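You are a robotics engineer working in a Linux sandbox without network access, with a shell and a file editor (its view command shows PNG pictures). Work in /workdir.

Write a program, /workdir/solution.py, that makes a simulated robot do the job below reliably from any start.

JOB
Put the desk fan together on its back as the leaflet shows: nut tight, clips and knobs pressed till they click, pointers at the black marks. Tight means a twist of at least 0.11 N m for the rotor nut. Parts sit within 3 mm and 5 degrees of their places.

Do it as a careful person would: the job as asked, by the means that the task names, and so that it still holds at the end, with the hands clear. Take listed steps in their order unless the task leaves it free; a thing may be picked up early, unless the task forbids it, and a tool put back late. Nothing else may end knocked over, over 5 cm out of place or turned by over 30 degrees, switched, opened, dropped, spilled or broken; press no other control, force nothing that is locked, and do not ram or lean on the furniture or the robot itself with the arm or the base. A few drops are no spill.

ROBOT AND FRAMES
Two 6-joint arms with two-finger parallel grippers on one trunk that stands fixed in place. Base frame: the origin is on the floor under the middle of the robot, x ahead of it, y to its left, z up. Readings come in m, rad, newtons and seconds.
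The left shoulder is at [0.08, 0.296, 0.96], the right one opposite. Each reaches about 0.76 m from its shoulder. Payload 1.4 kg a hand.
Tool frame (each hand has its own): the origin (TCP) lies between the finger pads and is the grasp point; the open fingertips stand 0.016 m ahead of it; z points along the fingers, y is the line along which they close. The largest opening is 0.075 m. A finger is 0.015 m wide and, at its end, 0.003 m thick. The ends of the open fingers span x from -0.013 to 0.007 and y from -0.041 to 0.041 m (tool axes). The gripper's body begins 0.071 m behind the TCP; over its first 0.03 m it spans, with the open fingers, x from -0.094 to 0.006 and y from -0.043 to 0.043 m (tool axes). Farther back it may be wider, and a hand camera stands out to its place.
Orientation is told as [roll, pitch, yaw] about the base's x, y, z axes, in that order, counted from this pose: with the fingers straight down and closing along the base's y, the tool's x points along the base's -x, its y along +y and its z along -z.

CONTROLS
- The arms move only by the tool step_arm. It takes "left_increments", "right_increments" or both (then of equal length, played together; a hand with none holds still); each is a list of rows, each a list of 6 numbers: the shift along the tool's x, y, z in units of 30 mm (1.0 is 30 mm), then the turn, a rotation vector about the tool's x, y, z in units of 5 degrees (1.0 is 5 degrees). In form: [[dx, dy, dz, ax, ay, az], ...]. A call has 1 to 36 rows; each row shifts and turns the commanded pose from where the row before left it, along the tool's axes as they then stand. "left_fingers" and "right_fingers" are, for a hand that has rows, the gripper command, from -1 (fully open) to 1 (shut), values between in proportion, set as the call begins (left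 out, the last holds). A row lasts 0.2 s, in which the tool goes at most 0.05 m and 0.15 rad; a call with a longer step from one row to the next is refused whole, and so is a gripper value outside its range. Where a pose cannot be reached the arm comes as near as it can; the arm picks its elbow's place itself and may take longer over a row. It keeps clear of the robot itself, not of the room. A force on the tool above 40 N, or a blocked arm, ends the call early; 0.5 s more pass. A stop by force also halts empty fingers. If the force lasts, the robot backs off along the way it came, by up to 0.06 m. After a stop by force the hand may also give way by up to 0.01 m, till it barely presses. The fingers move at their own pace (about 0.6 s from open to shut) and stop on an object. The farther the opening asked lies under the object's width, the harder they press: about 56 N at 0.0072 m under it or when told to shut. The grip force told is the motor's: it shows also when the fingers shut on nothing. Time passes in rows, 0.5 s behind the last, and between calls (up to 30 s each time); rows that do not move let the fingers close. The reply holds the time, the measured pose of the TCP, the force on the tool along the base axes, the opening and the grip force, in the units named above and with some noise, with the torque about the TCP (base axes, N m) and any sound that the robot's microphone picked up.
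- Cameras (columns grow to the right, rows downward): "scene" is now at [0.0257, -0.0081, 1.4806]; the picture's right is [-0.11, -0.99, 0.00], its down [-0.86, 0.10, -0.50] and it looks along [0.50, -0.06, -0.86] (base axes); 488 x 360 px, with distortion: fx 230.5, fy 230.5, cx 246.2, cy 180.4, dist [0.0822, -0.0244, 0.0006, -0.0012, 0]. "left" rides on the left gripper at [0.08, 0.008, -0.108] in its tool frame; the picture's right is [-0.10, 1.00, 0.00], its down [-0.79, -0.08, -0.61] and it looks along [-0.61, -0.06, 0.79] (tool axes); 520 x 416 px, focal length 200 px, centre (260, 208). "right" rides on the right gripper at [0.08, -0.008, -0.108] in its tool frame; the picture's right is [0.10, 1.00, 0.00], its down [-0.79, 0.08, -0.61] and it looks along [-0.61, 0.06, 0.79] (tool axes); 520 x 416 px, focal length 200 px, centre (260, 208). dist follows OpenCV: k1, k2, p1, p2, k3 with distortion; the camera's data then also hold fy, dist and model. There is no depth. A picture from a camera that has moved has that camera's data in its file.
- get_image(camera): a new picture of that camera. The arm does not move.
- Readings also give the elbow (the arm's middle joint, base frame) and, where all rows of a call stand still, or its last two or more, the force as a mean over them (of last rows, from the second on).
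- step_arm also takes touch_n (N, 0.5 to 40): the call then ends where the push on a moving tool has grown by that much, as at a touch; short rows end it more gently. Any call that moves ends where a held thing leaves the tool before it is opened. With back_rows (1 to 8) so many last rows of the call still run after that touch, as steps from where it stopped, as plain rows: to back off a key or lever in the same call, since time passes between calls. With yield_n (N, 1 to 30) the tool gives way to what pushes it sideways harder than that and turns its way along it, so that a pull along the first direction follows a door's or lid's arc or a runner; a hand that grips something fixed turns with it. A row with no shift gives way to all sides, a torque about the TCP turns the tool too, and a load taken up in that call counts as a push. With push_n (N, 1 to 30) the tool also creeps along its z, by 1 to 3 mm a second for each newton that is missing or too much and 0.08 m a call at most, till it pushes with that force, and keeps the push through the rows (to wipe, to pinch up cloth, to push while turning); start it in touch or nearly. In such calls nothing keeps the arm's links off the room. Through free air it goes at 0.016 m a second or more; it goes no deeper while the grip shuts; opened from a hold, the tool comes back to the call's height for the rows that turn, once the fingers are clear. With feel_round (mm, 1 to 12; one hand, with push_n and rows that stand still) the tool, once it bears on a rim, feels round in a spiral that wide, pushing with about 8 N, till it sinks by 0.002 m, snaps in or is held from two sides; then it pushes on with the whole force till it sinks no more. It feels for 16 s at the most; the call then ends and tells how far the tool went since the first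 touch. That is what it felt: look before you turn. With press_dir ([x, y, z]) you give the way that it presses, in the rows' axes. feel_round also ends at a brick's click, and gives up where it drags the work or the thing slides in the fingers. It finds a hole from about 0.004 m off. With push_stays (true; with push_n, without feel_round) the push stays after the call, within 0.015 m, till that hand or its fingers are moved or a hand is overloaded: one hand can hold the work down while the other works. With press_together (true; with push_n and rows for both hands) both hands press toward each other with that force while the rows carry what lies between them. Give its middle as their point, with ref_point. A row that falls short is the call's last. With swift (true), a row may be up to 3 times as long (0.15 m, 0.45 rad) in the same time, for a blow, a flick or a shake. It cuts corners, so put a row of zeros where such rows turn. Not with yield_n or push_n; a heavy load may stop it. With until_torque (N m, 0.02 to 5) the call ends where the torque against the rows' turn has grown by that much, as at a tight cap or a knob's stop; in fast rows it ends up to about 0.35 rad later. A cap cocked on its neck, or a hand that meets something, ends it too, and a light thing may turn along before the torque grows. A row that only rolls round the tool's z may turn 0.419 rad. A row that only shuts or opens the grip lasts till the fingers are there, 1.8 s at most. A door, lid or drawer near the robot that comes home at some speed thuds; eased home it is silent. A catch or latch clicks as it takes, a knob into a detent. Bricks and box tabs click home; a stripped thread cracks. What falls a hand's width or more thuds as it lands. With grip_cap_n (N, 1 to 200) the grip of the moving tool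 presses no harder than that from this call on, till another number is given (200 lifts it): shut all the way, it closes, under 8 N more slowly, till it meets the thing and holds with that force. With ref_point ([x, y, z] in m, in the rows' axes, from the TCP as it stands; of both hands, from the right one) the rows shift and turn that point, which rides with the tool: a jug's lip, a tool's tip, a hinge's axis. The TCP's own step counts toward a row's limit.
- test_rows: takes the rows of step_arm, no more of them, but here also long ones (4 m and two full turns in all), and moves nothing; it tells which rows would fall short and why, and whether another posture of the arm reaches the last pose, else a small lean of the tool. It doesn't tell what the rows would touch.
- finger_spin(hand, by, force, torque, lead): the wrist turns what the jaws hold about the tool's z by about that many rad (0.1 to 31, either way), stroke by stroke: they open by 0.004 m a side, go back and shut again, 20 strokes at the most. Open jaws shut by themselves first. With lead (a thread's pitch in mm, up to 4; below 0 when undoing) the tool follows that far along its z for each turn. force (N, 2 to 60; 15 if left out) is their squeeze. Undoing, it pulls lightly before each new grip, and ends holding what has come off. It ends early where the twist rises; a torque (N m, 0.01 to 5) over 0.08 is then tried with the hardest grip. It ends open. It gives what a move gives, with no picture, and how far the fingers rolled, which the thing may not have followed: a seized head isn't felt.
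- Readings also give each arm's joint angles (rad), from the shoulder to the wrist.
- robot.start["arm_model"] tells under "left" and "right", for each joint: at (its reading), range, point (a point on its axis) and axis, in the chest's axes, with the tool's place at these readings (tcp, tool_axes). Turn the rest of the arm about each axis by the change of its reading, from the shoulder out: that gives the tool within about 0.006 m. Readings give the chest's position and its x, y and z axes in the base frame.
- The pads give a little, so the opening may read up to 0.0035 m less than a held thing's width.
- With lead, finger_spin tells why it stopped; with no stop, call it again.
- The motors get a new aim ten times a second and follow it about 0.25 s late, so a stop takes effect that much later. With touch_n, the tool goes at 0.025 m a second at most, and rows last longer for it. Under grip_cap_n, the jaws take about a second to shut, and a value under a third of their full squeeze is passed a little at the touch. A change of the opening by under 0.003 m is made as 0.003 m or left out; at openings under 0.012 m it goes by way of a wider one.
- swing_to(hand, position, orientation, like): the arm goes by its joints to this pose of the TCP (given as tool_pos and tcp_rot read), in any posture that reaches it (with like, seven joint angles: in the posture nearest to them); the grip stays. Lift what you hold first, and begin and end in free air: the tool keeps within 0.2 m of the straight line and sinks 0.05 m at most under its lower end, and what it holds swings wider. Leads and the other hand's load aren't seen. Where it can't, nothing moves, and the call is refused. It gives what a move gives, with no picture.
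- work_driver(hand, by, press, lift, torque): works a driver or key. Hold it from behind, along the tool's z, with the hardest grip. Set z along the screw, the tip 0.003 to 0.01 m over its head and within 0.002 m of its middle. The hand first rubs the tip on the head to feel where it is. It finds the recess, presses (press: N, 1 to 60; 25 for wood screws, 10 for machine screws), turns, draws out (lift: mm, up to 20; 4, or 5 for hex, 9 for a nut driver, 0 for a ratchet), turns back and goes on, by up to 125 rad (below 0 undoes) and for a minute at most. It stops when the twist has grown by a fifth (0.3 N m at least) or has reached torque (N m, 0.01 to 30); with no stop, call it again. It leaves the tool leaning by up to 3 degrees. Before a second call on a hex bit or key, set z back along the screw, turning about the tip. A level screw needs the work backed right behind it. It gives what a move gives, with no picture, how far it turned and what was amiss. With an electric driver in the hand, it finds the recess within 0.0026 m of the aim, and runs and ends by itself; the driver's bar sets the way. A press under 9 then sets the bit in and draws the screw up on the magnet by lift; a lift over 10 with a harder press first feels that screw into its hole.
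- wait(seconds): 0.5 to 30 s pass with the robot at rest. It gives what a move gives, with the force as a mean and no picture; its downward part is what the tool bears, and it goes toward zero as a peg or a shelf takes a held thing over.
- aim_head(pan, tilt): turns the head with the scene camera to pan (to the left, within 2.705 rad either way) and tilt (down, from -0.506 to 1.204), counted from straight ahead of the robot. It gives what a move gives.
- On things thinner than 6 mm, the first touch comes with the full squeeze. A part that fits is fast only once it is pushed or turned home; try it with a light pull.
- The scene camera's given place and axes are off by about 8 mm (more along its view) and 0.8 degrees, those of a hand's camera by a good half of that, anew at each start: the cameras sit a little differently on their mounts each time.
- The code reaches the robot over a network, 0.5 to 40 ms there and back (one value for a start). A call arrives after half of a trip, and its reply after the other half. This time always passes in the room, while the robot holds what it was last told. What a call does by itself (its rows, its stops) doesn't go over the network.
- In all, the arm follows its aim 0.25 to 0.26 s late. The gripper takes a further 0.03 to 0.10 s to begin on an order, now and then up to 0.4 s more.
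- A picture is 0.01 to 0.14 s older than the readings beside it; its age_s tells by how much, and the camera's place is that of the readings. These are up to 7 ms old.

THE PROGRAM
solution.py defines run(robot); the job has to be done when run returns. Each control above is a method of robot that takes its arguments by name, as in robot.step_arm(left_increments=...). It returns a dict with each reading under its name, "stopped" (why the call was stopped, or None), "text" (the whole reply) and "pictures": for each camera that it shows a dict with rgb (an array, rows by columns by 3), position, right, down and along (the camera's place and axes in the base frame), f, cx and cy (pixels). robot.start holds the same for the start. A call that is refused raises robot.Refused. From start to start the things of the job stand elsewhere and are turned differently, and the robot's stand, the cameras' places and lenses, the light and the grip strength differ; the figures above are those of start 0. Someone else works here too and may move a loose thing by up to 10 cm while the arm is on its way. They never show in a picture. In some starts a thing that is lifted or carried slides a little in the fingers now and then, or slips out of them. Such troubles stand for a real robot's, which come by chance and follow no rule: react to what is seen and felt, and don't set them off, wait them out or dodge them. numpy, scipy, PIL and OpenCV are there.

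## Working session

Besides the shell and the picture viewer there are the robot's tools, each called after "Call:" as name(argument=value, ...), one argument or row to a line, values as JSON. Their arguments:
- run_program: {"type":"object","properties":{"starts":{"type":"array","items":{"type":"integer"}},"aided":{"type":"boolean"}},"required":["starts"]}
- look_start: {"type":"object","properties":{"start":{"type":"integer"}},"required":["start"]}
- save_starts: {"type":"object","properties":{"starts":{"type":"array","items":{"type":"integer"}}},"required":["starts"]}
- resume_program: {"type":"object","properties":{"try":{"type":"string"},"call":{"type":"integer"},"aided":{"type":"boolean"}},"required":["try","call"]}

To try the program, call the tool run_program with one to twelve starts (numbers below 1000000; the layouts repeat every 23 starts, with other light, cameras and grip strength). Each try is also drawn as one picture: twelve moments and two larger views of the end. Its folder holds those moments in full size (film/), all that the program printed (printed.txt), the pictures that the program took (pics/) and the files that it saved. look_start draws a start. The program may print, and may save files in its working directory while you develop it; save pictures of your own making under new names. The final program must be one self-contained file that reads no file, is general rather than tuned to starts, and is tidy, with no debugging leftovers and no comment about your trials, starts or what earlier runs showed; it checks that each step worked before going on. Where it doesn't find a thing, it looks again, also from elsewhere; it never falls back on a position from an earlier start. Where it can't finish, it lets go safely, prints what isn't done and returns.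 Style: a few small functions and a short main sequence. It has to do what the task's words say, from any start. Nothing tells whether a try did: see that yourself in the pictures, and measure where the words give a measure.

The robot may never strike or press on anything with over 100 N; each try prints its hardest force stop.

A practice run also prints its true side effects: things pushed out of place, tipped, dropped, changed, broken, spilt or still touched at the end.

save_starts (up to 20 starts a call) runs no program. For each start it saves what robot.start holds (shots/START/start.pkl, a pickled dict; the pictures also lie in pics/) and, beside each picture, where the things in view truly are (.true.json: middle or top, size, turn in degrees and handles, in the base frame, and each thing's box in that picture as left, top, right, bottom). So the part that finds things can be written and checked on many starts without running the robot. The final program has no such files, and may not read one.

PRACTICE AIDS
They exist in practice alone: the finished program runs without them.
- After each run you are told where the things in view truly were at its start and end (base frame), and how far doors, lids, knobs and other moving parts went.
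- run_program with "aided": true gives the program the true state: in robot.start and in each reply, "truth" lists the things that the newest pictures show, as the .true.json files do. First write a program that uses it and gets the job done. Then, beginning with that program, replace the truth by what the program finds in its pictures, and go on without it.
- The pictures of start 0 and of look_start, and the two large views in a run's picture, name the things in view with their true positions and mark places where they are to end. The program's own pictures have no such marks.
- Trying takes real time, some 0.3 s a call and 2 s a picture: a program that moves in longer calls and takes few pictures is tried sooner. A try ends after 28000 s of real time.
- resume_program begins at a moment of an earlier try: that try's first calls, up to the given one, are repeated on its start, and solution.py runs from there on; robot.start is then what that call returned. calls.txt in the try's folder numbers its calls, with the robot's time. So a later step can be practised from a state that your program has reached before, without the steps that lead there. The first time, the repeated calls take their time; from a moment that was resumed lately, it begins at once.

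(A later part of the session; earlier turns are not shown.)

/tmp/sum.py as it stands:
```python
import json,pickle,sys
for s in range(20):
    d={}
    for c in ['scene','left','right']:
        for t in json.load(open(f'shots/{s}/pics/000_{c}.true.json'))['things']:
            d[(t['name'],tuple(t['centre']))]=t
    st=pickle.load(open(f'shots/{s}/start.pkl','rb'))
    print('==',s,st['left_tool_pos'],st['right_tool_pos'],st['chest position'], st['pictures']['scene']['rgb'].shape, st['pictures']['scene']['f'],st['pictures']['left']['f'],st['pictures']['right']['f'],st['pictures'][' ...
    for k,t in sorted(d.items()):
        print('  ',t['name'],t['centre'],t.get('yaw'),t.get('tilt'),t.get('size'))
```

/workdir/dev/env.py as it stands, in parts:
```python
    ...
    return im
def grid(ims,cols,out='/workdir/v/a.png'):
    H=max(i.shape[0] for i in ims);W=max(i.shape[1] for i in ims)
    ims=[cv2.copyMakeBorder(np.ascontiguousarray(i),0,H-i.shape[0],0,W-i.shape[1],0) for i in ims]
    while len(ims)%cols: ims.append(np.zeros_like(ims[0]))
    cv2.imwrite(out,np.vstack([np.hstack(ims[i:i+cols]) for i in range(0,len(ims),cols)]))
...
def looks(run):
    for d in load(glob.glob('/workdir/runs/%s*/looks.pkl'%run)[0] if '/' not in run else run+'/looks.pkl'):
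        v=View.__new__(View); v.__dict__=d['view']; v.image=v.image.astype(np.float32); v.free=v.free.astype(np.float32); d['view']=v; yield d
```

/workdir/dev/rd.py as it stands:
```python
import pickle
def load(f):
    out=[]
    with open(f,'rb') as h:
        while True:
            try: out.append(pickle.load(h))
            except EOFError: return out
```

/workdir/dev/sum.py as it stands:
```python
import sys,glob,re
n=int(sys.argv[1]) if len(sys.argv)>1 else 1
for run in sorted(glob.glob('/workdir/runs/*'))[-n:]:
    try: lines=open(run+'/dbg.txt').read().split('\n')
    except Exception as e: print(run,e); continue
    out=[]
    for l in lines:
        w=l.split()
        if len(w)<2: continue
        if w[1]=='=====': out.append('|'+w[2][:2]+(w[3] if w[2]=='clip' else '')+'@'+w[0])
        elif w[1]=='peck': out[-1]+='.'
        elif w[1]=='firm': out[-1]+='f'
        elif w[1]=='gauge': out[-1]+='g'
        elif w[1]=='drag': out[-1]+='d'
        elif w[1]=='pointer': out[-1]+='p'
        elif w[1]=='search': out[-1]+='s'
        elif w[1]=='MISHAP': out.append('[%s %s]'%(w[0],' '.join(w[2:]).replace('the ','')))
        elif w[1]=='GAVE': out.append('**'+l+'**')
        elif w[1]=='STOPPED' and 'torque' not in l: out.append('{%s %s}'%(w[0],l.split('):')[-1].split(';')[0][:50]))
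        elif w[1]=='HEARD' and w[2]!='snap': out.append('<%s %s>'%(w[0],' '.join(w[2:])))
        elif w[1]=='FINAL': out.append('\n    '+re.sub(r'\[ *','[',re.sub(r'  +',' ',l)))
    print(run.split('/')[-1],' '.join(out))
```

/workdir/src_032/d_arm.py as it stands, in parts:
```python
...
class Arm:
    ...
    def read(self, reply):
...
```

Call:
run_program(
  starts=[4,5,7,8,9,10,11,12],
  aided=true,
)

```text
start 4: the program ran to its end; ended at 778 s after 527 calls; force stops 0; side effects: none; picture: runs/033_start4/film.png
truly, at the start (base frame, m): fan rotor middle [0.649, 0.161, 0.76], turned -90.0 degrees; front grille middle [0.645, -0.27, 0.758], turned -90.0 degrees; rotor nut middle [0.535, 0.1, 0.755], turned 180.0 degrees; grille clip middle [0.51, -0.2, 0.754], turned 180.0 degrees; grille clip middle [0.495, -0.265, 0.754], turned 180.0 degrees; grille clip middle [0.634, -0.428, 0.746], turned 140.0 degrees; grille clip middle [0.49, 0.16, 0.754], turned 180.0 degrees; speed knob middle [0.535, 0.225, 0.756], turned -55.0 degrees; timer knob middle [0.475, 0.225, 0.756], turned -55.0 degrees; desk fan case middle [0.595, -0.05, 0.786], turned -90.0 degrees; drying board middle [0.595, -0.05, 0.744], turned -90.0 degrees; yellow t-shirt middle [0.593, 0.41, 0.792], its own corners (two of the hem, then the upper outer ends) [[0.704, 0.435, 0.795], [0.701, 0.36, 0.789], [0.621, 0.343, 0.791], [0.624, 0.473, 0.792]], the middle of its top edge [0.705, 0.412, 0.791], 27% lying open
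truly, at the end (base frame, m): fan rotor middle [0.514, -0.042, 0.782], turned 147.0 degrees; front grille middle [0.516, -0.045, 0.82], turned -56.0 degrees; rotor nut middle [0.516, -0.044, 0.802], turned -100.0 degrees; grille clip middle [0.442, 0.022, 0.822], turned -147.0 degrees; grille clip middle [0.591, -0.109, 0.822], turned -160.0 degrees; grille clip middle [0.451, -0.118, 0.822], turned -172.0 degrees; grille clip middle [0.582, 0.03, 0.822], turned 169.0 degrees; speed knob middle [0.464, 0.075, 0.824], turned 2.0 degrees; timer knob middle [0.554, 0.081, 0.824], turned 3.0 degrees; yellow t-shirt middle [0.593, 0.41, 0.792], its own corners (two of the hem, then the upper outer ends) [[0.704, 0.435, 0.795], [0.701, 0.36, 0.789], [0.621, 0.343, 0.791], [0.624, 0.473, 0.792]], the middle of its top edge [0.705, 0.412, 0.791], 27% lying open; folded t-shirt middle [0.613, 0.402, 0.771], turned -89.0 degrees; folded t-shirt middle [0.611, 0.405, 0.75], turned -91.0 degrees
truly, parts that move: room door lever turns from 0 (shut) to 40 (open) degrees: -0 at the start, -0 to -0 on the way, -0 at the end
done

start 5: the program ran to its end; ended at 143 s after 118 calls; force stops 0; side effects: none; picture: runs/033_start5/film.png
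truly, at the start (base frame, m): fan rotor middle [0.649, 0.211, 0.76], turned -90.0 degrees; front grille middle [0.645, -0.22, 0.758], turned -90.0 degrees; rotor nut middle [0.535, 0.15, 0.755], turned 180.0 degrees; grille clip middle [0.51, -0.15, 0.754], turned 180.0 degrees; grille clip middle [0.495, -0.215, 0.754], turned 180.0 degrees; grille clip middle [0.488, -0.294, 0.754], turned 37.0 degrees; grille clip middle [0.49, 0.21, 0.754], turned 180.0 degrees; speed knob middle [0.535, 0.275, 0.756], turned -55.0 degrees; timer knob middle [0.474, 0.311, 0.756], turned -73.0 degrees; room door lever middle [0.338, -0.684, 1.021], turned to -0.0 degrees (shut 0.0, open 40.0); yellow t-shirt middle [0.593, 0.46, 0.792], its own corners (two of the hem, then the upper outer ends) [[0.704, 0.485, 0.795], [0.701, 0.41, 0.789], [0.621, 0.393, 0.791], [0.624, 0.523, 0.792]], the middle of its top edge [0.705, 0.462, 0.791], 27% lying open; folded t-shirt middle [0.613, 0.452, 0.771], turned -89.0 degrees
truly, at the end (base frame, m): fan rotor middle [0.478, -0.008, 0.782], turned -92.0 degrees; front grille middle [0.645, -0.22, 0.758], turned -90.0 degrees; rotor nut middle [0.479, -0.005, 0.807], turned 82.0 degrees; grille clip middle [0.51, -0.15, 0.754], turned 180.0 degrees; grille clip middle [0.495, -0.215, 0.754], turned 180.0 degrees; grille clip middle [0.488, -0.294, 0.754], turned 37.0 degrees; grille clip middle [0.49, 0.21, 0.754], turned 180.0 degrees; speed knob middle [0.535, 0.275, 0.756], turned -55.0 degrees; timer knob middle [0.474, 0.311, 0.756], turned -73.0 degrees; yellow t-shirt middle [0.593, 0.46, 0.792], its own corners (two of the hem, then the upper outer ends) [[0.704, 0.485, 0.795], [0.701, 0.41, 0.789], [0.621, 0.393, 0.791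], [0.624, 0.523, 0.792]], the middle of its top edge [0.705, 0.462, 0.791], 27% lying open; folded t-shirt middle [0.613, 0.452, 0.771], turned -89.0 degrees; folded t-shirt middle [0.611, 0.455, 0.75], turned -91.0 degrees
truly, parts that move: room door lever turns from 0 (shut) to 40 (open) degrees: -0 at the start, -0 to -0 on the way, -0 at the end
Trying again: the left hand can't reach [0.468 0.    0.887].
Trying again: the left hand can't reach [ 0.468 -0.     0.888].
Trying again: the left hand can't reach [ 0.469 -0.001  0.888].
Trying again: the left hand can't reach [ 0.469 -0.001  0.888].
Trying again: the left hand can't reach [ 0.469 -0.002  0.888].
Trying again: the left hand can't reach [ 0.469 -0.002  0.888].
Trying again: the left hand can't reach [ 0.469 -0.002  0.888].
STOPPED at nut it failed too often

start 7: the program ran to its end; ended at 748 s after 511 calls; force stops 0; side effects: none; picture: runs/033_start7/film.png
truly, at the start (base frame, m): fan rotor middle [0.649, 0.161, 0.76], turned -90.0 degrees; front grille middle [0.645, -0.27, 0.758], turned -90.0 degrees; rotor nut middle [0.535, 0.1, 0.755], turned -180.0 degrees; grille clip middle [0.51, -0.2, 0.754], turned -180.0 degrees; grille clip middle [0.495, -0.265, 0.754], turned -180.0 degrees; grille clip middle [0.615, -0.436, 0.746], turned -77.0 degrees; grille clip middle [0.49, 0.16, 0.754], turned -180.0 degrees; speed knob middle [0.535, 0.225, 0.756], turned -55.0 degrees; timer knob middle [0.475, 0.225, 0.756], turned -55.0 degrees; room door lever middle [0.339, -0.734, 1.021], turned to -0.0 degrees (shut 0.0, open 40.0); yellow t-shirt middle [0.593, 0.41, 0.792], its own corners (two of the hem, then the upper outer ends) [[0.703, 0.436, 0.795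], [0.7, 0.36, 0.789], [0.621, 0.343, 0.791], [0.624, 0.473, 0.792]], the middle of its top edge [0.705, 0.412, 0.791], 27% lying open; desk fan case middle [0.595, -0.05, 0.786], turned -90.0 degrees; drying board middle [0.595, -0.05, 0.744], turned -90.0 degrees; folded t-shirt middle [0.613, 0.402, 0.771], turned -89.0 degrees
truly, at the end (base frame, m): fan rotor middle [0.518, -0.037, 0.782], turned 7.0 degrees; front grille middle [0.514, -0.036, 0.82], turned -56.0 degrees; rotor nut middle [0.514, -0.036, 0.802], turned -115.0 degrees; grille clip middle [0.439, 0.028, 0.822], turned -144.0 degrees; grille clip middle [0.589, -0.101, 0.822], turned -158.0 degrees; grille clip middle [0.449, -0.111, 0.822], turned -26.0 degrees; grille clip middle [0.578, 0.039, 0.822], turned -130.0 degrees; speed knob middle [0.46, 0.082, 0.824], turned 5.0 degrees; timer knob middle [0.55, 0.089, 0.824], turned 4.0 degrees; yellow t-shirt middle [0.593, 0.41, 0.792], its own corners (two of the hem, then the upper outer ends) [[0.703, 0.436, 0.795], [0.7, 0.36, 0.789], [0.621, 0.343, 0.791], [0.624, 0.473, 0.792]], the middle of its top edge [0.705, 0.412, 0.791], 27% lying open; folded t-shirt middle [0.613, 0.402, 0.771], turned -89.0 degrees; folded t-shirt middle [0.611, 0.405, 0.75], turned -91.0 degrees; desk fan case middle [0.512, -0.011, 0.786], turned 4.0 degrees
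truly, parts that move: room door lever turns from 0 (shut) to 40 (open) degrees: -0 at the start, -0 to -0 on the way, -0 at the end
done

start 8: the program ran to its end; ended at 773 s after 505 calls; force stops 0; side effects: none; picture: runs/033_start8/film.png
truly, at the start (base frame, m): fan rotor middle [0.649, 0.161, 0.76], turned -90.0 degrees; front grille middle [0.645, -0.27, 0.758], turned -90.0 degrees; rotor nut middle [0.535, 0.1, 0.755], turned 180.0 degrees; grille clip middle [0.51, -0.2, 0.754], turned 180.0 degrees; grille clip middle [0.495, -0.265, 0.754], turned 180.0 degrees; grille clip middle [0.576, -0.44, 0.746], turned 76.0 degrees; grille clip middle [0.49, 0.16, 0.754], turned 180.0 degrees; speed knob middle [0.53, 0.234, 0.756], turned 91.0 degrees; timer knob middle [0.475, 0.225, 0.756], turned -55.0 degrees; desk fan case middle [0.595, -0.05, 0.786], turned -90.0 degrees; drying board middle [0.595, -0.05, 0.744], turned -90.0 degrees; yellow t-shirt middle [0.593, 0.41, 0.792], its own corners (two of the hem, then the upper outer ends) [[0.704, 0.435, 0.795], [0.701, 0.36, 0.789], [0.621, 0.343, 0.791], [0.624, 0.473, 0.792]], the middle of its top edge [0.705, 0.412, 0.791], 27% lying open
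truly, at the end (base frame, m): fan rotor middle [0.519, -0.042, 0.782], turned 4.0 degrees; front grille middle [0.516, -0.041, 0.82], turned -56.0 degrees; rotor nut middle [0.515, -0.041, 0.802], turned -74.0 degrees; grille clip middle [0.441, 0.025, 0.822], turned -147.0 degrees; grille clip middle [0.589, -0.107, 0.822], turned -160.0 degrees; grille clip middle [0.449, -0.115, 0.822], turned 124.0 degrees; grille clip middle [0.581, 0.033, 0.822], turned 168.0 degrees; speed knob middle [0.463, 0.078, 0.824], turned 3.0 degrees; timer knob middle [0.553, 0.083, 0.824], turned 2.0 degrees; yellow t-shirt middle [0.593, 0.41, 0.792], its own corners (two of the hem, then the upper outer ends) [[0.704, 0.435, 0.795], [0.701, 0.36, 0.789], [0.621, 0.343, 0.791], [0.624, 0.473, 0.792]], the middle of its top edge [0.705, 0.412, 0.791], 27% lying open; folded t-shirt middle [0.613, 0.402, 0.771], turned -89.0 degrees; folded t-shirt middle [0.611, 0.405, 0.75], turned -91.0 degrees; desk fan case middle [0.514, -0.016, 0.786], turned 3.0 degrees
truly, parts that move: room door lever turns from 0 (shut) to 40 (open) degrees: -0 at the start, -0 to -0 on the way, -0 at the end
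Trying again: the nut isn't where it was.
done

start 9: the program ran to its end; ended at 767 s after 496 calls; force stops 0; side effects: none; picture: runs/033_start9/film.png
truly, at the start (base frame, m): fan rotor middle [0.649, 0.211, 0.76], turned -90.0 degrees; front grille middle [0.645, -0.22, 0.758], turned -90.0 degrees; rotor nut middle [0.535, 0.15, 0.755], turned 180.0 degrees; grille clip middle [0.51, -0.15, 0.754], turned 180.0 degrees; grille clip middle [0.472, -0.285, 0.754], turned 2.0 degrees; grille clip middle [0.601, -0.362, 0.746], turned 42.0 degrees; grille clip middle [0.49, 0.21, 0.754], turned 180.0 degrees; speed knob middle [0.535, 0.275, 0.756], turned -55.0 degrees; timer knob middle [0.475, 0.275, 0.756], turned -55.0 degrees; room door lever middle [0.338, -0.684, 1.021], turned to -0.0 degrees (shut 0.0, open 40.0); yellow t-shirt middle [0.593, 0.46, 0.792], its own corners (two of the hem, then the upper outer ends) [[0.704, 0.485, 0.795], [0.701, 0.41, 0.789], [0.621, 0.393, 0.791], [0.624, 0.523, 0.792]], the middle of its top edge [0.705, 0.462, 0.791], 27% lying open
truly, at the end (base frame, m): fan rotor middle [0.519, 0.006, 0.782], turned -132.0 degrees; front grille middle [0.522, 0.007, 0.82], turned -62.0 degrees; rotor nut middle [0.521, 0.008, 0.802], turned -120.0 degrees; grille clip middle [0.453, 0.079, 0.822], turned -150.0 degrees; grille clip middle [0.45, -0.061, 0.822], turned 31.0 degrees; grille clip middle [0.59, -0.064, 0.822], turned 72.0 degrees; grille clip middle [0.593, 0.076, 0.822], turned 164.0 degrees; speed knob middle [0.48, 0.131, 0.824], turned 0.0 degrees; timer knob middle [0.57, 0.128, 0.824], turned -3.0 degrees; yellow t-shirt middle [0.593, 0.46, 0.792], its own corners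 (two of the hem, then the upper outer ends) [[0.704, 0.485, 0.795], [0.701, 0.41, 0.789], [0.621, 0.393, 0.791], [0.624, 0.523, 0.792]], the middle of its top edge [0.705, 0.462, 0.791], 27% lying open; folded t-shirt middle [0.613, 0.452, 0.771], turned -89.0 degrees; folded t-shirt middle [0.611, 0.455, 0.75], turned -91.0 degrees; desk fan case middle [0.522, 0.033, 0.786], turned -1.0 degrees
truly, parts that move: room door lever turns from 0 (shut) to 40 (open) degrees: -0 at the start, -0 to -0 on the way, -0 at the end
Trying again: the nut isn't in the fingers.
done

start 10: the program ran to its end; ended at 660 s after 406 calls; force stops 0; side effects: none; picture: runs/033_start10/film.png
truly, at the start (base frame, m): fan rotor middle [0.649, 0.211, 0.76], turned -90.0 degrees; front grille middle [0.645, -0.22, 0.758], turned -90.0 degrees; rotor nut middle [0.535, 0.15, 0.755], turned 180.0 degrees; grille clip middle [0.51, -0.15, 0.754], turned 180.0 degrees; grille clip middle [0.506, -0.292, 0.754], turned 151.0 degrees; grille clip middle [0.592, -0.388, 0.746], turned 60.0 degrees; grille clip middle [0.49, 0.21, 0.754], turned 180.0 degrees; speed knob middle [0.535, 0.275, 0.756], turned -55.0 degrees; timer knob middle [0.452, 0.295, 0.756], turned -154.0 degrees; room door lever middle [0.338, -0.684, 1.021], turned to -0.0 degrees (shut 0.0, open 40.0); yellow t-shirt middle [0.593, 0.46, 0.792], its own corners (two of the hem, then the upper outer ends) [[0.704, 0.485, 0.795], [0.701, 0.41, 0.789], [0.621, 0.393, 0.791], [0.624, 0.523, 0.792]], the middle of its top edge [0.705, 0.462, 0.791], 27% lying open; folded t-shirt middle [0.613, 0.452, 0.771], turned -89.0 degrees; folded t-shirt middle [0.611, 0.455, 0.75], turned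 -91.0 degrees
truly, at the end (base frame, m): fan rotor middle [0.51, 0.007, 0.782], turned -160.0 degrees; front grille middle [0.621, -0.219, 0.758], turned -90.0 degrees; rotor nut middle [0.514, 0.008, 0.802], turned -106.0 degrees; grille clip middle [0.51, -0.149, 0.754], turned 180.0 degrees; grille clip middle [0.506, -0.291, 0.754], turned 151.0 degrees; grille clip middle [0.592, -0.388, 0.746], turned 60.0 degrees; grille clip middle [0.498, 0.268, 0.754], turned 154.0 degrees; speed knob middle [0.535, 0.276, 0.756], turned -55.0 degrees; timer knob middle [0.452, 0.296, 0.756], turned -154.0 degrees; yellow t-shirt middle [0.593, 0.46, 0.792], its own corners (two of the hem, then the upper outer ends) [[0.704, 0.485, 0.795], [0.701, 0.41, 0.789], [0.621, 0.393, 0.791], [0.624, 0.523, 0.792]], the middle of its top edge [0.705, 0.462, 0.791], 27% lying open; folded t-shirt middle [0.613, 0.452, 0.771], turned -89.0 degrees; folded t-shirt middle [0.611, 0.455, 0.75], turned -91.0 degrees; desk fan case middle [0.516, 0.033, 0.786], turned -5.0 degrees
truly, parts that move: room door lever turns from 0 (shut) to 40 (open) degrees: -0 at the start, -0 to -0 on the way, -0 at the end
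Trying again: the grille isn't where it was.
Trying again: the right hand met something on its way.
Trying again: the grille isn't where it was.
Trying again: the grille isn't where it was.
Trying again: the grille isn't where it was.
Trying again: the case isn't where it was.
Trying again: the grille isn't where it was.
STOPPED at grille it failed too often

start 11: the program ran to its end; ended at 817 s after 548 calls; force stops 0; side effects: none; picture: runs/033_start11/film.png
truly, at the start (base frame, m): fan rotor middle [0.649, 0.161, 0.76], turned -90.0 degrees; front grille middle [0.645, -0.27, 0.758], turned -90.0 degrees; rotor nut middle [0.535, 0.1, 0.755], turned 180.0 degrees; grille clip middle [0.51, -0.2, 0.754], turned 180.0 degrees; grille clip middle [0.495, -0.265, 0.754], turned 180.0 degrees; grille clip middle [0.567, -0.395, 0.746], turned -75.0 degrees; grille clip middle [0.49, 0.16, 0.754], turned 180.0 degrees; speed knob middle [0.535, 0.225, 0.756], turned -55.0 degrees; timer knob middle [0.487, 0.262, 0.756], turned -174.0 degrees; desk fan case middle [0.595, -0.05, 0.786], turned -90.0 degrees; drying board middle [0.595, -0.05, 0.744], turned -90.0 degrees; yellow t-shirt middle [0.593, 0.41, 0.792], its own corners (two of the hem, then the upper outer ends) [[0.704, 0.435, 0.795], [0.701, 0.36, 0.789], [0.621, 0.343, 0.791], [0.624, 0.473, 0.792]], the middle of its top edge [0.705, 0.412, 0.791], 27% lying open
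truly, at the end (base frame, m): fan rotor middle [0.496, -0.029, 0.782], turned -11.0 degrees; front grille middle [0.493, -0.028, 0.82], turned -71.0 degrees; rotor nut middle [0.492, -0.028, 0.802], turned -130.0 degrees; grille clip middle [0.41, -0.083, 0.822], turned -177.0 degrees; grille clip middle [0.436, 0.054, 0.822], turned -160.0 degrees; grille clip middle [0.547, -0.11, 0.822], turned -56.0 degrees; grille clip middle [0.574, 0.027, 0.822], turned 154.0 degrees; speed knob middle [0.471, 0.1, 0.824], turned -10.0 degrees; timer knob middle [0.559, 0.083, 0.824], turned -10.0 degrees; yellow t-shirt middle [0.593, 0.41, 0.792], its own corners (two of the hem, then the upper outer ends) [[0.704, 0.435, 0.795], [0.701, 0.36, 0.789], [0.621, 0.343, 0.791], [0.624, 0.473, 0.792]], the middle of its top edge [0.705, 0.412, 0.791], 27% lying open; folded t-shirt middle [0.613, 0.402, 0.771], turned -89.0 degrees; folded t-shirt middle [0.611, 0.405, 0.75], turned -91.0 degrees; desk fan case middle [0.496, -0.003, 0.786], turned -11.0 degrees
truly, parts that move: room door lever turns from 0 (shut) to 40 (open) degrees: -0 at the start, -0 to -0 on the way, -0 at the end
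Trying again: the nut isn't where it was.
Trying again: the blue knob isn't where it was.
done

start 12: the program ran to its end; ended at 858 s after 584 calls; force stops 0; side effects: none; picture: runs/033_start12/film.png
truly, at the start (base frame, m): fan rotor middle [0.649, 0.161, 0.76], turned -90.0 degrees; front grille middle [0.645, -0.27, 0.758], turned -90.0 degrees; rotor nut middle [0.535, 0.1, 0.755], turned 180.0 degrees; grille clip middle [0.51, -0.2, 0.754], turned 180.0 degrees; grille clip middle [0.495, -0.265, 0.754], turned 180.0 degrees; grille clip middle [0.535, -0.425, 0.746], turned -52.0 degrees; grille clip middle [0.49, 0.16, 0.754], turned 180.0 degrees; speed knob middle [0.535, 0.225, 0.756], turned -55.0 degrees; timer knob middle [0.475, 0.225, 0.756], turned -55.0 degrees; desk fan case middle [0.595, -0.05, 0.786], turned -90.0 degrees; drying board middle [0.595, -0.05, 0.744], turned -90.0 degrees; yellow t-shirt middle [0.593, 0.41, 0.792], its own corners (two of the hem, then the upper outer ends) [[0.704, 0.435, 0.795], [0.701, 0.36, 0.789], [0.621, 0.343, 0.791], [0.624, 0.473, 0.792]], the middle of its top edge [0.705, 0.412, 0.791], 27% lying open
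truly, at the end (base frame, m): fan rotor middle [0.521, -0.04, 0.782], turned 9.0 degrees; front grille middle [0.518, -0.04, 0.82], turned -52.0 degrees; rotor nut middle [0.518, -0.04, 0.802], turned -54.0 degrees; grille clip middle [0.597, -0.1, 0.822], turned -174.0 degrees; grille clip middle [0.439, 0.019, 0.822], turned -144.0 degrees; grille clip middle [0.458, -0.119, 0.822], turned -11.0 degrees; grille clip middle [0.577, 0.039, 0.822], turned -176.0 degrees; speed knob middle [0.456, 0.074, 0.824], turned 7.0 degrees; timer knob middle [0.545, 0.087, 0.824], turned 6.0 degrees; yellow t-shirt middle [0.593, 0.41, 0.792], its own corners (two of the hem, then the upper outer ends) [[0.704, 0.435, 0.795], [0.701, 0.36, 0.789], [0.621, 0.343, 0.791], [0.624, 0.473, 0.792]], the middle of its top edge [0.705, 0.412, 0.791], 27% lying open; folded t-shirt middle [0.613, 0.402, 0.771], turned -89.0 degrees; folded t-shirt middle [0.611, 0.405, 0.75], turned -91.0 degrees; desk fan case middle [0.514, -0.015, 0.786], turned 8.0 degrees
truly, parts that move: room door lever turns from 0 (shut) to 40 (open) degrees: -0 at the start, -0 to -0 on the way, -0 at the end
Trying again: the right hand can't reach [ 0.495 -0.063  0.815].
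Trying again: the case isn't where it was.
done
```

```bash
cd /workdir; python dev/sum.py 8; sed -n '/== nut/,$p' runs/033_start5/dbg.txt | sed 's/  */ /g' | cut -c1-200 | head -30;  sed -n '/== grille/,$p' runs/033_start10/dbg.txt | sed 's/  */ /g' | cut -c1-200 | head -60
```

```text
033_start10 |su@0 |ro@19d. |nu@59g. |gr@270dd [302 grille isn't where it was] {309  the arm was blocked} [310 right hand met something on its way]ssssssssss [338 grille isn't where it was] [346 grille isn't where it was]s [355 grille isn't where it was] [371 case isn't where it was]d [403 grille isn't where it was] **403 GAVE UP it failed too often** 
    406 FINAL ro:[-1 4 0] t0 y-155 nu:[0 0 1] t0 y-101 gr:[-217 -127 -62] t0 y-85 cl:[188 108 -68] t0 y159 cl:[-87 60 -68] t0 y-175 cl:[188 -32 -68] t0 y159 cl:[-87 -80 -68] t0 y-175 bl:[146 -43 -68] t0 y-50 or:[159 132 -68] t0 y-149
033_start11 |su@0 |ro@19d. |nu@61 [65 nut isn't where it was]g. |gr@268dd. |cl1@322.f |cl2@349.f |cl3@378. |cl4@406. |bl@430 [438 blue knob isn't where it was].pp |or@481.fpppp 
    548 FINAL ro:[-1 -5 0] t0 y0 nu:[0 -1 1] t0 y-119 gr:[0 -2 0] t0 y-60 cl:[-1 -1 0] t0 y165 cl:[0 0 0] t0 y-45 cl:[0 0 0] t0 y-149 cl:[0 -1 0] t0 y-166 bl:[-1 -1 0] t0 y1 or:[-1 0 0] t0 y1
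033_start12 |su@0 |ro@19d. |nu@62g. [234 right hand can't reach [ 0.495 -0.063 0.815]]d |gr@281d.. |cl1@329. {353  the arm was blocked} |cl2@359. |cl3@387. |cl4@415.f. [455 case isn't where it was]. |bl@490.ppp |or@543.pp 
    584 FINAL ro:[-1 -3 0] t0 y1 nu:[0 0 1] t0 y-62 gr:[0 0 0] t0 y-60 cl:[0 0 0] t0 y176 cl:[-1 0 0] t0 y178 cl:[-1 0 0] t0 y-152 cl:[0 0 0] t0 y-19 bl:[-1 0 0] t0 y-1 or:[-1 0 0] t0 y-2
033_start4 |su@0 |ro@19d. |nu@57g. |gr@258d. |cl1@298..f |cl2@337. |cl3@366. |cl4@390. |bl@419..ppp |or@482.pp 
    527 FINAL ro: nu: gr: cl: cl: cl: cl: bl: or:
033_start5 |su@0 |ro@19d. |nu@59g. [96 left hand can't reach [0.468 0. 0.887]] [99 left hand can't reach [ 0.468 -0. 0.888]] [102 left hand can't reach [ 0.469 -0.001 0.888]] [106 left hand can't reach [ 0.469 -0.001 0.888]] [109 left hand can't reach [ 0.469 -0.002 0.888]] [112 left hand can't reach [ 0.469 -0.002 0.888]] [115 left hand can't reach [ 0.469 -0.002 0.888]] **115 GAVE UP it failed too often** 
    118 FINAL ro: nu: gr: cl: cl: cl: cl: bl: or:
033_start7 |su@0 |ro@19d. |nu@62g. |gr@242d. |cl1@281.f |cl2@311. |cl3@340.. |cl4@375. |bl@403.fpp |or@445..ppp 
    511 FINAL ro:[-1 -4 0] t0 y3 nu:[0 0 1] t0 y-119 gr:[0 0 0] t0 y-60 cl:[0 1 0] t0 y-134 cl:[0 -1 0] t0 y-162 cl:[-1 0 0] t0 y-148 cl:[0 0 0] t0 y-30 bl:[-1 0 0] t0 y1 or:[0 0 0] t0 y0
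033_start8 |su@0 |ro@19d. |nu@62 [69 nut isn't where it was]dg. |gr@266d. |cl1@301.f |cl2@330. |cl3@354. |cl4@382.. |bl@420.pp |or@460.fpp 
    505 FINAL ro:[-1 -4 0] t0 y1 nu:[0 0 1] t0 y-77 gr:[0 -1 0] t0 y-59 cl:[0 1 0] t0 y165 cl:[0 0 0] t0 y-163 cl:[0 1 0] t0 y-150 cl:[0 0 0] t0 y121 bl:[-1 1 0] t0 y0 or:[-1 1 0] t0 y-1
033_start9 |su@0 |ro@19d. |nu@59g. [112 nut isn't in fingers] |gr@261dd. |cl1@314. |cl2@343.f |cl3@372.f |cl4@400.f |bl@428.p |or@455.pp 
    496 FINAL ro:[-2 3 0] t0 y-131 nu:[0 1 1] t0 y-119 gr:[-1 0 0] t0 y-61 cl:[-1 0 0] t0 y165 cl:[-1 0 0] t0 y73 cl:[0 0 0] t0 y-149 cl:[0 0 0] t0 y32 bl:[0 -1 0] t0 y1 or:[-2 -1 0] t0 y-2
59 ===== nut
62 pick nut left 0.4 [528.3 153. 743.7 0.1 0. 0. ] [12. 16.]
64 refit True 45 0.7 [-0.2 0.2 5.2 -0. -0.1 -0. ]
66 gap 0.0267 [-2.5 0.6 2.6] [-0.5 1.5 0.3]
69 hold False True 28 28 0.93 [ 0.7 -0.1 -0.8 0. -0.1 -0. ]
71 hold False True 29 29 0.97 [ 0.4 -0.1 -0.6 0. -0.1 -0. ]
73 hover [-3. -3. 11.3]
75 hover [-1. 0. 11.2]
77 hover [-0.9 0.3 11.1]
80 gauge True 29 1.0 [-1. 0.4 -2.1] [-1.5 1.4 2.1] TRUE [2 8 0] t0 y-120
83 hover [ 2.2 -0.1 13.5]
85 hover [-1.4 -0.2 11.6]
87 hover [ 0.2 -1.6 11.9]
90 peck 0 [ 0.4 -0.2 -2.6] [-3.6 2.4 6. ] TRUE [ 0 0 -2] t0 y-120
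91 STOPPED stopped in row 16 (left hand): the torque grew by the amount asked; the commanded pose is now the measured one
95 turning left 26 10.0
96 MISHAP the left hand can't reach [0.468 0. 0.887]
99 turning left 26 10.0
99 MISHAP the left hand can't reach [ 0.468 -0. 0.888]
102 turning left 26 10.0
102 MISHAP the left hand can't reach [ 0.469 -0.001 0.888]
106 turning left 26 10.0
106 MISHAP the left hand can't reach [ 0.469 -0.001 0.888]
109 turning left 26 10.0
109 MISHAP the left hand can't reach [ 0.469 -0.002 0.888]
112 turning left 26 10.0
112 MISHAP the left hand can't reach [ 0.469 -0.002 0.888]
115 turning left 26 10.0
115 MISHAP the left hand can't reach [ 0.469 -0.002 0.888]
115 GAVE UP it failed too often
270 ===== grille
270 drag left 20 22 [-91.5 0. 62. 110.5 110.5 -29.4]
285 case [ -0.5 -5.8 -0.3 0. 0. -11.8]
285 drag left 4 4 [ 0. 91.5 62. -179.8 0. 9. ]
298 case [-0.7 -0.9 -0.2 0. 0. -0.9]
302 MISHAP the grille isn't where it was
309 STOPPED stopped in row 9 (right hand): the arm was blocked; the commanded pose is now the measured one
310 MISHAP the right hand met something on its way
314 search left None 0
316 search left (0.44, 0.28, 0.24, 0, 15) 0
318 search left (0.48, 0.12, 0.23, -35, 15) 0
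320 search left (0.52, 0.27, 0.16, 0, 20) 0
322 search left (0.5, 0.4, 0.17, 10, 15) 0
324 search left (0.58, 0.2, 0.16, -10, 28) 0
326 search left (0.42, 0.3, 0.15, 0, 3) 0
328 search left (0.42, 0.15, 0.15, -25, 3) 0
329 search right None 0
332 search right (0.44, 0.28, 0.24, 0, 15) 1
334 pick grille right 1.71 [ 655.5 -201.6 734.1 -0.5 2.2 2.8] [ 0. 34.]
336 refit False 28 0.17 [ 0.5 -0.7 0.1 1.6 -1.9 5.1]
338 MISHAP the grille isn't where it was
346 MISHAP the grille isn't where it was
352 search right None 1
355 MISHAP the grille isn't where it was
362 pick grille right 1.88 [ 671.9 -198.1 749.8 -0.3 -0.1 17.5] [-0. 36.]
364 refit True 131 0.8 [ 0.1 0.4 -1. 0.1 -0.1 -14.9]
366 gap 0.0382 [-0.5 0.7 1.8] [-1.3 0.8 -1.6]
371 MISHAP the case isn't where it was
373 hold False True 94 94 0.73 [ 0.1 -0. -0. 0.1 -0.9 -0.1]
385 drag left 6 6 [ 0. 91.5 62. -179.8 0. 9. ]
399 case [-6. -2.3 -0.3 0. 0. -1.8]
403 MISHAP the grille isn't where it was
403 GAVE UP it failed too often
406 FINAL ro:[-1 4 0] t0 y-155 nu:[0 0 1] t0 y-101 gr:[-217 -127 -62] t0 y-85 cl:[188 108 -68] t0 y159 cl:[-87 60 -68] t0 y-175 cl:[188 -32 -68] t0 y159 cl:[-87 -80 -68] t0 y-175 bl:[146 -43 -68] t0 y
```

```bash
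cd /workdir && cat > dev/tl.py <<'E'
# usage: tl.py run from to [name]: timeline of calls with poses and the true place of a thing
exec(open('/workdir/dev/env.py').read())
run=sorted(glob.glob('/workdir/runs/%s'%sys.argv[1]))[-1]; a,b=int(sys.argv[2]),int(sys.argv[3]); name=sys.argv[4] if len(sys.argv)>4 else None
first=int(open(run+'/dbg.txt').readline().split()[0])
last=None
for i,(n,k,r,_) in enumerate(load(run+'/log.pkl')):
    i+=first
    if not a<=i<=b: continue
    s=''
    if n=='get_image': s=k['camera']
    else:
        side=k.get('hand') or ('left' if 'left_increments' in k else 'right')
        s='%s %s rot%s gap%.4f F%s'%(side[0],(np.array(r[side+'_tool_pos'])*1000).round().astype(int),np.degrees(r[side+'_tcp_rot']).round().astype(int),r[side+'_finger_gap'],np.round(r[side+'_force']).astype(int))
    t=[(x['centre'],x['yaw'],x.get('tilt')) for x in r.get('truth') or [] if name and name in x['name'] and 'centre' in x]
    print(i,n[:5],s,r.get('heard') or '',(r.get('stopped') or '')[-60:],t if t and t!=last else ''); last=t or last
E
python dev/tl.py 033_start10 296 312 "front grille"; python dev/tl.py 033_start10 330 403 "front grille" | grep "(\["
```

```text
296 step_ l [432   6 811] rot[  3  -5 -95] gap0.0444 F[-2  2  0]   [([0.645, -0.22, 0.758], -90.0, 0)]
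297 step_ l [433   7 884] rot[  2  -5 -95] gap0.0444 F[-2  2 -2]   
298 get_i left   
299 step_ l [ 339  352 1002] rot[  3 -12  -6] gap0.0444 F[-2 -2 -4]   
300 step_ r [ 643 -235  864] rot[ -1 -29   8] gap0.0541 F[-8 -1  0]   
301 get_i right   
302 get_i right   
303 step_ r [ 640 -236  840] rot[ -1 -25   8] gap0.0541 F[10  0  0]   
304 step_ r [ 644 -235  842] rot[ -1 -26   8] gap0.0541 F[8 1 0]   
305 step_ r [ 632 -236  860] rot[ -1 -24   8] gap0.0541 F[ 4  0 -2]   
306 get_i right   
307 step_ r [ 472 -139  977] rot[  0 -11  34] gap0.0541 F[-4 -2 -4]   
308 get_i right   
309 step_ r [ 301 -361  987] rot[ 1 -2 -1] gap0.0541 F[-2  1 -3]   arm was blocked; the commanded pose is now the measured one 
310 swing r [ 293 -358  979] rot[ 2  0 -1] gap0.0541 F[-3  1 -3]   
311 step_ l [ 341  354 1001] rot[  3 -12  -6] gap0.0444 F[ 0 -2  1]   
312 step_ l [ 341  354 1001] rot[  3 -12  -6] gap0.0444 F[0 0 1]   
330 step_ l [337 351 992] rot[  3 -10  -6] gap0.0444 F[ 0 -1 -2]   [([0.645, -0.22, 0.758], -90.0, 0)]
367 step_ r [ 640 -224  850] rot[ -1 -27  10] gap0.0382 F[ 7  1 -1]   [([0.65, -0.219, 0.872], -90.0, 1)]
368 step_ r [ 634 -224  872] rot[ -1 -27  10] gap0.0382 F[-6 -1 -2]   [([0.631, -0.222, 0.88], -90.0, 2)]
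369 step_ r [538 -11 877] rot[ -3 -33  36] gap0.0382 F[-7 -7 -1]   [([0.503, -0.023, 0.833], -66.0, 5)]
371 get_i right   [([0.5, -0.018, 0.833], -65.0, 5)]
372 step_ r [ 618 -218  865] rot[ -1 -29  11] gap0.0382 F[-12  -2  -2]   [([0.616, -0.216, 0.864], -90.0, 0)]
374 step_ r [ 618 -222  770] rot[ -1 -28  10] gap0.0382 F[0 0 2]   [([0.618, -0.219, 0.77], -90.0, 1)]
375 step_ r [ 622 -219  758] rot[ -1 -30  10] gap0.0382 F[-7 -1  3]   [([0.622, -0.218, 0.759], -90.0, 0)]
376 step_ r [ 620 -221  758] rot[ -1 -29  10] gap0.0382 F[4 1 5]   [([0.621, -0.218, 0.758], -90.0, 0)]
395 step_ l [425   6 808] rot[  2  -5 -95] gap0.0190 F[ 0  0 -1]   [([0.621, -0.219, 0.758], -90.0, 0)]
```

```bash
cd /workdir && cat > dev/pv.py <<'E'
# usage: pv.py run cols scale n1 n2 ...: the program's pictures, upright
import sys,cv2,numpy as np,glob
run=sorted(glob.glob('/workdir/runs/%s'%sys.argv[1]))[-1]; cols,sc=int(sys.argv[2]),float(sys.argv[3]); ims=[]
for n in sys.argv[4:]:
    f=glob.glob(run+'/pics/%03d_*.png'%int(n))[0]; im=cv2.imread(f)
    im=cv2.resize(im if 'scene' in f else im[::-1,::-1],(int(520*sc),int(416*sc)),interpolation=cv2.INTER_AREA); cv2.putText(im,n,(3,14),0,0.5,(0,255,255),1); ims.append(im)
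while len(ims)%cols: ims.append(ims[0]*0)
cv2.imwrite('/workdir/v/a.png',np.vstack([np.hstack(ims[i:i+cols]) for i in range(0,len(ims),cols)]))
E
ls runs/033_start10/pics | grep png | sed -n '/^29/,$p' | tr '\n' ' '
```

```text
(no output)
```

```bash
cd /workdir && python - <<'E'
exec(open('/workdir/dev/env.py').read())
for i,(n,k,r,_) in enumerate(load('runs/033_start10/log.pkl')):
    if (297<=i<=311 or 364<=i<=374) and n!='get_image': print(i,n,np.array(r['right_joint angles']),r['right_elbow'],r['right_tool_pos'],len(k.get('right_increments',[])),r['t'], r['text'][:200].replace('\n',' ') if i in(300,303,369) else '')
for d in looks('033_start10'):
    if d['side']=='right' and (d['n']<25 or 255<d['n']<375): print(d['n'],d['view'].sighted,d['q'].round(2),d['offset'].round(3),d['play'].round(3))
E
ls runs/033_start10/pics | head
```

```text
297 step_arm [-0.202  0.045  0.     1.693  1.333  1.534 -0.223] [0.0911, -0.3062, 1.224] [0.3117, -0.3555, 0.9991] 0 522.3 
299 step_arm [-0.202  0.045  0.     1.693  1.333  1.534 -0.223] [0.0911, -0.3062, 1.224] [0.3118, -0.3554, 0.9991] 0 526.9 
300 step_arm [ 0.112  1.129  0.     0.592  0.92   1.569 -0.023] [0.317, -0.2709, 1.073] [0.6431, -0.2352, 0.8637] 13 530.1 t: 530.1 left_tool_pos: [0.339, 0.3525, 1.0021] left_tcp_rot: [0.049, -0.206, -0.096] left_force: [-0.2, 0.1, -2.3] left_moment: [0.07, -0.04, -0.07] left_finger_gap: 0.0444 left_grasp_force: 0.0 left
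303 step_arm [ 0.113  1.239  0.     0.456  1.005  1.573 -0.019] [0.328, -0.27, 1.0457] [0.6396, -0.2355, 0.8398] 3 532.7 t: 532.7 left_tool_pos: [0.3391, 0.3525, 1.0023] left_tcp_rot: [0.049, -0.208, -0.096] left_force: [0.1, -0.4, -1.4] left_moment: [0.06, -0.08, 0.01] left_finger_gap: 0.0444 left_grasp_force: 0.1 left
304 step_arm [ 0.113  1.246  0.     0.435  1.002  1.573 -0.019] [0.3289, -0.2699, 1.0439] [0.6435, -0.235, 0.8418] 1 533.4 
305 step_arm [ 0.112  1.271  0.     0.302  1.147  1.571 -0.019] [0.3311, -0.269, 1.038] [0.632, -0.2362, 0.8604] 2 534.4 
307 step_arm [ 0.375  0.744  0.     0.799  1.419  1.522 -0.222] [0.2449, -0.2269, 1.154] [0.4724, -0.1392, 0.9767] 8 536.8 
309 step_arm [-0.227  0.049  0.     1.744  1.325  1.541 -0.216] [0.0921, -0.3071, 1.2241] [0.301, -0.3606, 0.9866] 9 539.9 
310 swing_to [-0.227  0.049  0.     1.78   1.319  1.541 -0.216] [0.0921, -0.3071, 1.2241] [0.2934, -0.3585, 0.9789] 0 540.6 
311 step_arm [-0.225  0.049  0.     1.775  1.319  1.541 -0.216] [0.0921, -0.3071, 1.2241] [0.295, -0.3588, 0.98] 0 541.7 
365 step_arm [ 0.133  1.204  0.     0.876  0.536  1.567 -0.035] [0.3238, -0.265, 1.0549] [0.6465, -0.2224, 0.7574] 4 607.4 
366 step_arm [ 0.133  1.203  0.     0.883  0.525  1.571 -0.035] [0.3238, -0.265, 1.0549] [0.6479, -0.2227, 0.7574] 1 608.8 
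367 step_arm [ 0.133  1.168  0.     0.565  0.932  1.571 -0.033] [0.3199, -0.265, 1.064] [0.6403, -0.224, 0.8497] 5 610.4 
368 step_arm [ 0.134  1.14   0.     0.529  1.007  1.573 -0.035] [0.317, -0.2649, 1.07] [0.6336, -0.2245, 0.8718] 1 611.2 
369 step_arm [ 0.557  0.833  0.     1.117  0.62   1.593 -0.059] [0.2431, -0.1862, 1.138] [0.5375, -0.0107, 0.8773] 9 613.5 t: 613.5 left_tool_pos: [0.3383, 0.3522, 0.995] left_tcp_rot: [0.054, -0.192, -0.105] left_force: [0.4, -0.3, -0.1] left_moment: [0.05, -0.04, 0.02] left_finger_gap: 0.0444 left_grasp_force: 0.0 left_
372 step_arm [ 0.15   0.944  0.     0.941  0.749  1.571 -0.033] [0.291, -0.265, 1.1151] [0.6177, -0.2175, 0.8648] 8 616.2 
374 step_arm [ 0.14   1.065  0.     1.091  0.49   1.566 -0.033] [0.3081, -0.2651, 1.088] [0.6182, -0.2219, 0.7705] 5 618.1 
7 True [0.06 0.33 1.43 1.12 1.58 0.05] [-0.003 -0.012 -0.042 -0.047 -0.004  0.016] [-0.003 -0.002 -0.001  0.002 -0.002 -0.002]
9 True [ 0.41  0.75  0.81  1.43  1.52 -0.21] [ 0.001 -0.021 -0.034 -0.05   0.003  0.027] [ 0.001 -0.001 -0.003 -0.     0.002  0.001]
11 True [0.07 0.61 1.33 0.95 1.59 0.04] [-0.003 -0.014 -0.022 -0.069  0.001  0.024] [ 0.002 -0.001  0.006 -0.001 -0.002 -0.001]
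301 False [ 0.11  1.13  0.59  0.92  1.57 -0.02] [ 0.027 -0.016  0.002 -0.089  0.002  0.028] [0. 0. 0. 0. 0. 0.]
302 False [ 0.11  1.16  0.58  0.93  1.57 -0.02] [ 0.027 -0.016  0.002 -0.089  0.002  0.028] [0. 0. 0. 0. 0. 0.]
306 False [ 0.11  1.27  0.3   1.15  1.57 -0.02] [ 0.027 -0.016  0.002 -0.089  0.002  0.028] [0. 0. 0. 0. 0. 0.]
308 False [ 0.38  0.74  0.8   1.42  1.52 -0.22] [ 0.027 -0.016  0.002 -0.089  0.002  0.028] [0. 0. 0. 0. 0. 0.]
329 True [-0.22  0.05  1.76  1.32  1.54 -0.21] [ 0.028 -0.009 -0.003 -0.093  0.003  0.029] [-0.004  0.001 -0.001 -0.002  0.001 -0.001]
332 True [0.03 0.35 1.39 1.25 1.58 0.03] [ 0.027 -0.008 -0.004 -0.093  0.002  0.027] [-0.002  0.001 -0.001 -0.001 -0.    -0.002]
334 False [ 0.15  1.05  0.74  0.81  1.57 -0.02] [ 0.027 -0.008 -0.004 -0.093  0.002  0.027] [0. 0. 0. 0. 0. 0.]
336 False [ 0.14  1.13  0.96  0.57  1.58 -0.02] [ 0.027 -0.008 -0.004 -0.093  0.002  0.027] [0. 0. 0. 0. 0. 0.]
338 True [ 0.14  1.1   0.69  0.9   1.57 -0.02] [ 0.03  -0.005 -0.008 -0.092  0.002  0.028] [ 0.006 -0.007  0.011 -0.003 -0.003 -0.   ]
342 True [ 0.14  1.14  0.58  1.01  1.57 -0.02] [ 0.031 -0.009 -0.005 -0.092  0.002  0.03 ] [ 0.003 -0.009  0.006 -0.003 -0.004  0.001]
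345 False [ 0.14  1.11  0.6   0.9   1.57 -0.03] [ 0.031 -0.009 -0.005 -0.092  0.002  0.03 ] [0. 0. 0. 0. 0. 0.]
346 False [ 0.14  1.1   0.62  0.9   1.57 -0.03] [ 0.031 -0.009 -0.005 -0.092  0.002  0.03 ] [0. 0. 0. 0. 0. 0.]
349 False [ 0.14  1.09  0.63  0.89  1.57 -0.03] [ 0.031 -0.009 -0.005 -0.092  0.002  0.03 ] [0. 0. 0. 0. 0. 0.]
351 True [ 0.37  0.71  0.9   1.4   1.52 -0.23] [ 0.032 -0.006 -0.006 -0.089  0.004  0.031] [-0.001 -0.003  0.039 -0.002  0.008 -0.004]
352 True [ 0.37  0.71  0.9   1.4   1.52 -0.23] [ 0.032 -0.006 -0.006 -0.088  0.005  0.03 ] [-0.002  0.     0.005 -0.002  0.005 -0.003]
354 False [ 0.15  1.12  0.61  0.89  1.56 -0.03] [ 0.032 -0.006 -0.006 -0.088  0.005  0.03 ] [0. 0. 0. 0. 0. 0.]
355 False [ 0.15  1.12  0.61  0.87  1.56 -0.03] [ 0.032 -0.006 -0.006 -0.088  0.005  0.03 ] [0. 0. 0. 0. 0. 0.]
358 False [ 0.15  1.14  0.59  0.89  1.56 -0.03] [ 0.032 -0.006 -0.006 -0.088  0.005  0.03 ] [0. 0. 0. 0. 0. 0.]
360 True [ 0.37  0.73  0.87  1.41  1.51 -0.23] [ 0.033 -0.003 -0.009 -0.085  0.006  0.031] [-0.001 -0.003  0.04  -0.003  0.007 -0.003]
362 False [ 0.14  1.01  0.81  0.7   1.56 -0.03] [ 0.033 -0.003 -0.009 -0.085  0.006  0.031] [0. 0. 0. 0. 0. 0.]
364 False [ 0.14  1.15  0.87  0.6   1.56 -0.03] [ 0.033 -0.003 -0.009 -0.085  0.006  0.031] [0. 0. 0. 0. 0. 0.]
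370 False [ 0.56  0.83  1.12  0.62  1.6  -0.06] [ 0.033 -0.003 -0.009 -0.085  0.006  0.031] [0. 0. 0. 0. 0. 0.]
371 False [ 0.57  0.84  1.13  0.64  1.59 -0.06] [ 0.033 -0.003 -0.009 -0.085  0.006  0.031] [0. 0. 0. 0. 0. 0.]
373 False [ 0.15  0.94  0.94  0.75  1.57 -0.03] [ 0.033 -0.003 -0.009 -0.085  0.006  0.031] [0. 0. 0. 0. 0. 0.]
000_left.json
000_left.png
000_right.json
000_right.png
000_scene.json
000_scene.png
004_scene.json
004_scene.png
007_right.json
007_right.png
```

```bash
cd /workdir && python - <<'E'
exec(open('/workdir/dev/env.py').read())
L=list(load('runs/033_start10/log.pkl'))
for i in (300,301,302,303):
    n,k,r,_=L[i]; print(i,n,{a:b for a,b in r.items() if a not in('pictures','truth','text') and 'left' not in a}, r['text'][-300:] if n!='get_image' else r['text'][:600])
    if 'pictures' in r and r['pictures']: print({a:b for a,b in r['pictures']['right'].items() if a in('position','age_s')})
print(np.array(L[300][1]['right_increments']).round(2))
print(np.array(L[303][1]['right_increments']).round(2))
E
sed -n 298,312p runs/033_start10/calls.txt | cut -c1-200; python dev/pv.py 033_start10 3 0.7 301 302 306 308 370 371
```

```text
300 step_arm {'stopped': None, 't': 530.1, 'right_tool_pos': [0.6431, -0.2352, 0.8637], 'right_tcp_rot': [-0.01, -0.5, 0.138], 'right_force': [-8.0, -1.1, 0.5], 'right_moment': [0.03, 0.05, 0.09], 'right_finger_gap': 0.0541, 'right_grasp_force': 0.1, 'right_joint angles': [0.112, 1.129, 0.0, 0.592, 0.92, 1.569, -0.023], 'right_elbow': [0.317, -0.2709, 1.073], "right joints allow a turn about the tool's z of": [2.094, -2.094], 'chest position': [-0.0001, -0.0, 0.96], 'chest axes': [[1.0, 0.0, 0.0], [0.0, 1.0, 0.0], [0.0, 0.0, 1.0]], 'head pan, tilt': [0.002, 0.848]} ght_joint angles: [0.112, 1.129, 0.0, 0.592, 0.92, 1.569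, -0.023]
right_elbow: [0.317, -0.2709, 1.073]
right joints allow a turn about the tool's z of: [2.094, -2.094]
chest position: [-0.0001, -0.0, 0.96]
chest axes: [[1.0, 0.0, 0.0], [0.0, 1.0, 0.0], [0.0, 0.0, 1.0]]
head pan, tilt: [0.002, 0.848]
301 get_image {'stopped': None, 'taken': ''} taken
{'position': array([ 0.5226, -0.2571,  0.9199]), 'age_s': 0.045}
302 get_image {'stopped': None, 'taken': ''} taken
{'position': array([ 0.5224, -0.2573,  0.9109]), 'age_s': 0.043}
303 step_arm {'stopped': None, 't': 532.7, 'right_tool_pos': [0.6396, -0.2355, 0.8398], 'right_tcp_rot': [-0.01, -0.442, 0.134], 'right_force': [10.5, 0.4, -0.1], 'right_moment': [0.03, 0.13, 0.04], 'right_finger_gap': 0.0541, 'right_grasp_force': 0.0, 'right_joint angles': [0.113, 1.239, 0.0, 0.456, 1.005, 1.573, -0.019], 'right_elbow': [0.328, -0.27, 1.0457], "right joints allow a turn about the tool's z of": [2.094, -2.094], 'chest position': [-0.0001, -0.0, 0.96], 'chest axes': [[1.0, 0.0, 0.0], [0.0, 1.0, 0.0], [0.0, 0.0, 1.0]], 'head pan, tilt': [0.002, 0.848]} ght_joint angles: [0.113, 1.239, 0.0, 0.456, 1.005, 1.573, -0.019]
right_elbow: [0.328, -0.27, 1.0457]
right joints allow a turn about the tool's z of: [2.094, -2.094]
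chest position: [-0.0001, -0.0, 0.96]
chest axes: [[1.0, 0.0, 0.0], [0.0, 1.0, 0.0], [0.0, 0.0, 1.0]]
head pan, tilt: [0.002, 0.848]
[[-1.28  0.33  0.49  0.03 -0.59  0.01]
 [-0.8   0.29  0.45 -0.02 -0.39 -0.11]
 [-0.78  0.28  0.48 -0.01 -0.39 -0.11]
 [-0.77  0.23  0.5   0.06 -0.38 -0.11]
 [-0.75  0.24  0.53  0.04 -0.39 -0.1 ]
 [-0.74  0.26  0.55 -0.01 -0.39 -0.1 ]
 [-0.72  0.25  0.58 -0.01 -0.39 -0.1 ]
 [-0.7   0.24  0.6  -0.01 -0.39 -0.1 ]
 [-0.68  0.24  0.63 -0.01 -0.39 -0.1 ]
 [-0.66  0.23  0.65 -0.01 -0.39 -0.1 ]
 [-0.64  0.22  0.67 -0.01 -0.39 -0.1 ]
 [-0.48  0.22  0.67 -0.02 -0.19 -0.1 ]
 [-0.6   0.21  0.71 -0.01 -0.38 -0.11]]
[[ 0.07  0.02  0.1  -0.01  0.15 -0.01]
 [ 0.08  0.02  0.1  -0.01  0.15 -0.01]
 [ 0.08  0.02  0.1  -0.01  0.15 -0.01]]
298 522.3 s get_image
299 526.9 s step_arm
300 530.1 s step_arm
301 530.1 s get_image
302 530.5 s get_image
303 532.7 s step_arm
304 533.4 s step_arm
305 534.4 s step_arm
306 534.4 s get_image
307 536.8 s step_arm
308 536.8 s get_image
309 539.9 s step_arm
310 540.6 s swing_to
311 541.7 s step_arm
312 542.4 s step_armTraceback (most recent call last):
  File "/workdir/dev/pv.py", line 5, in <module>
    f=glob.glob(run+'/pics/%03d_*.png'%int(n))[0]; im=cv2.imread(f)
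      ~~~~~~~~~~~~~~~~~~~~~~~~~~~~~~~~~~~~~~~~^^^
IndexError: list index out of range
```

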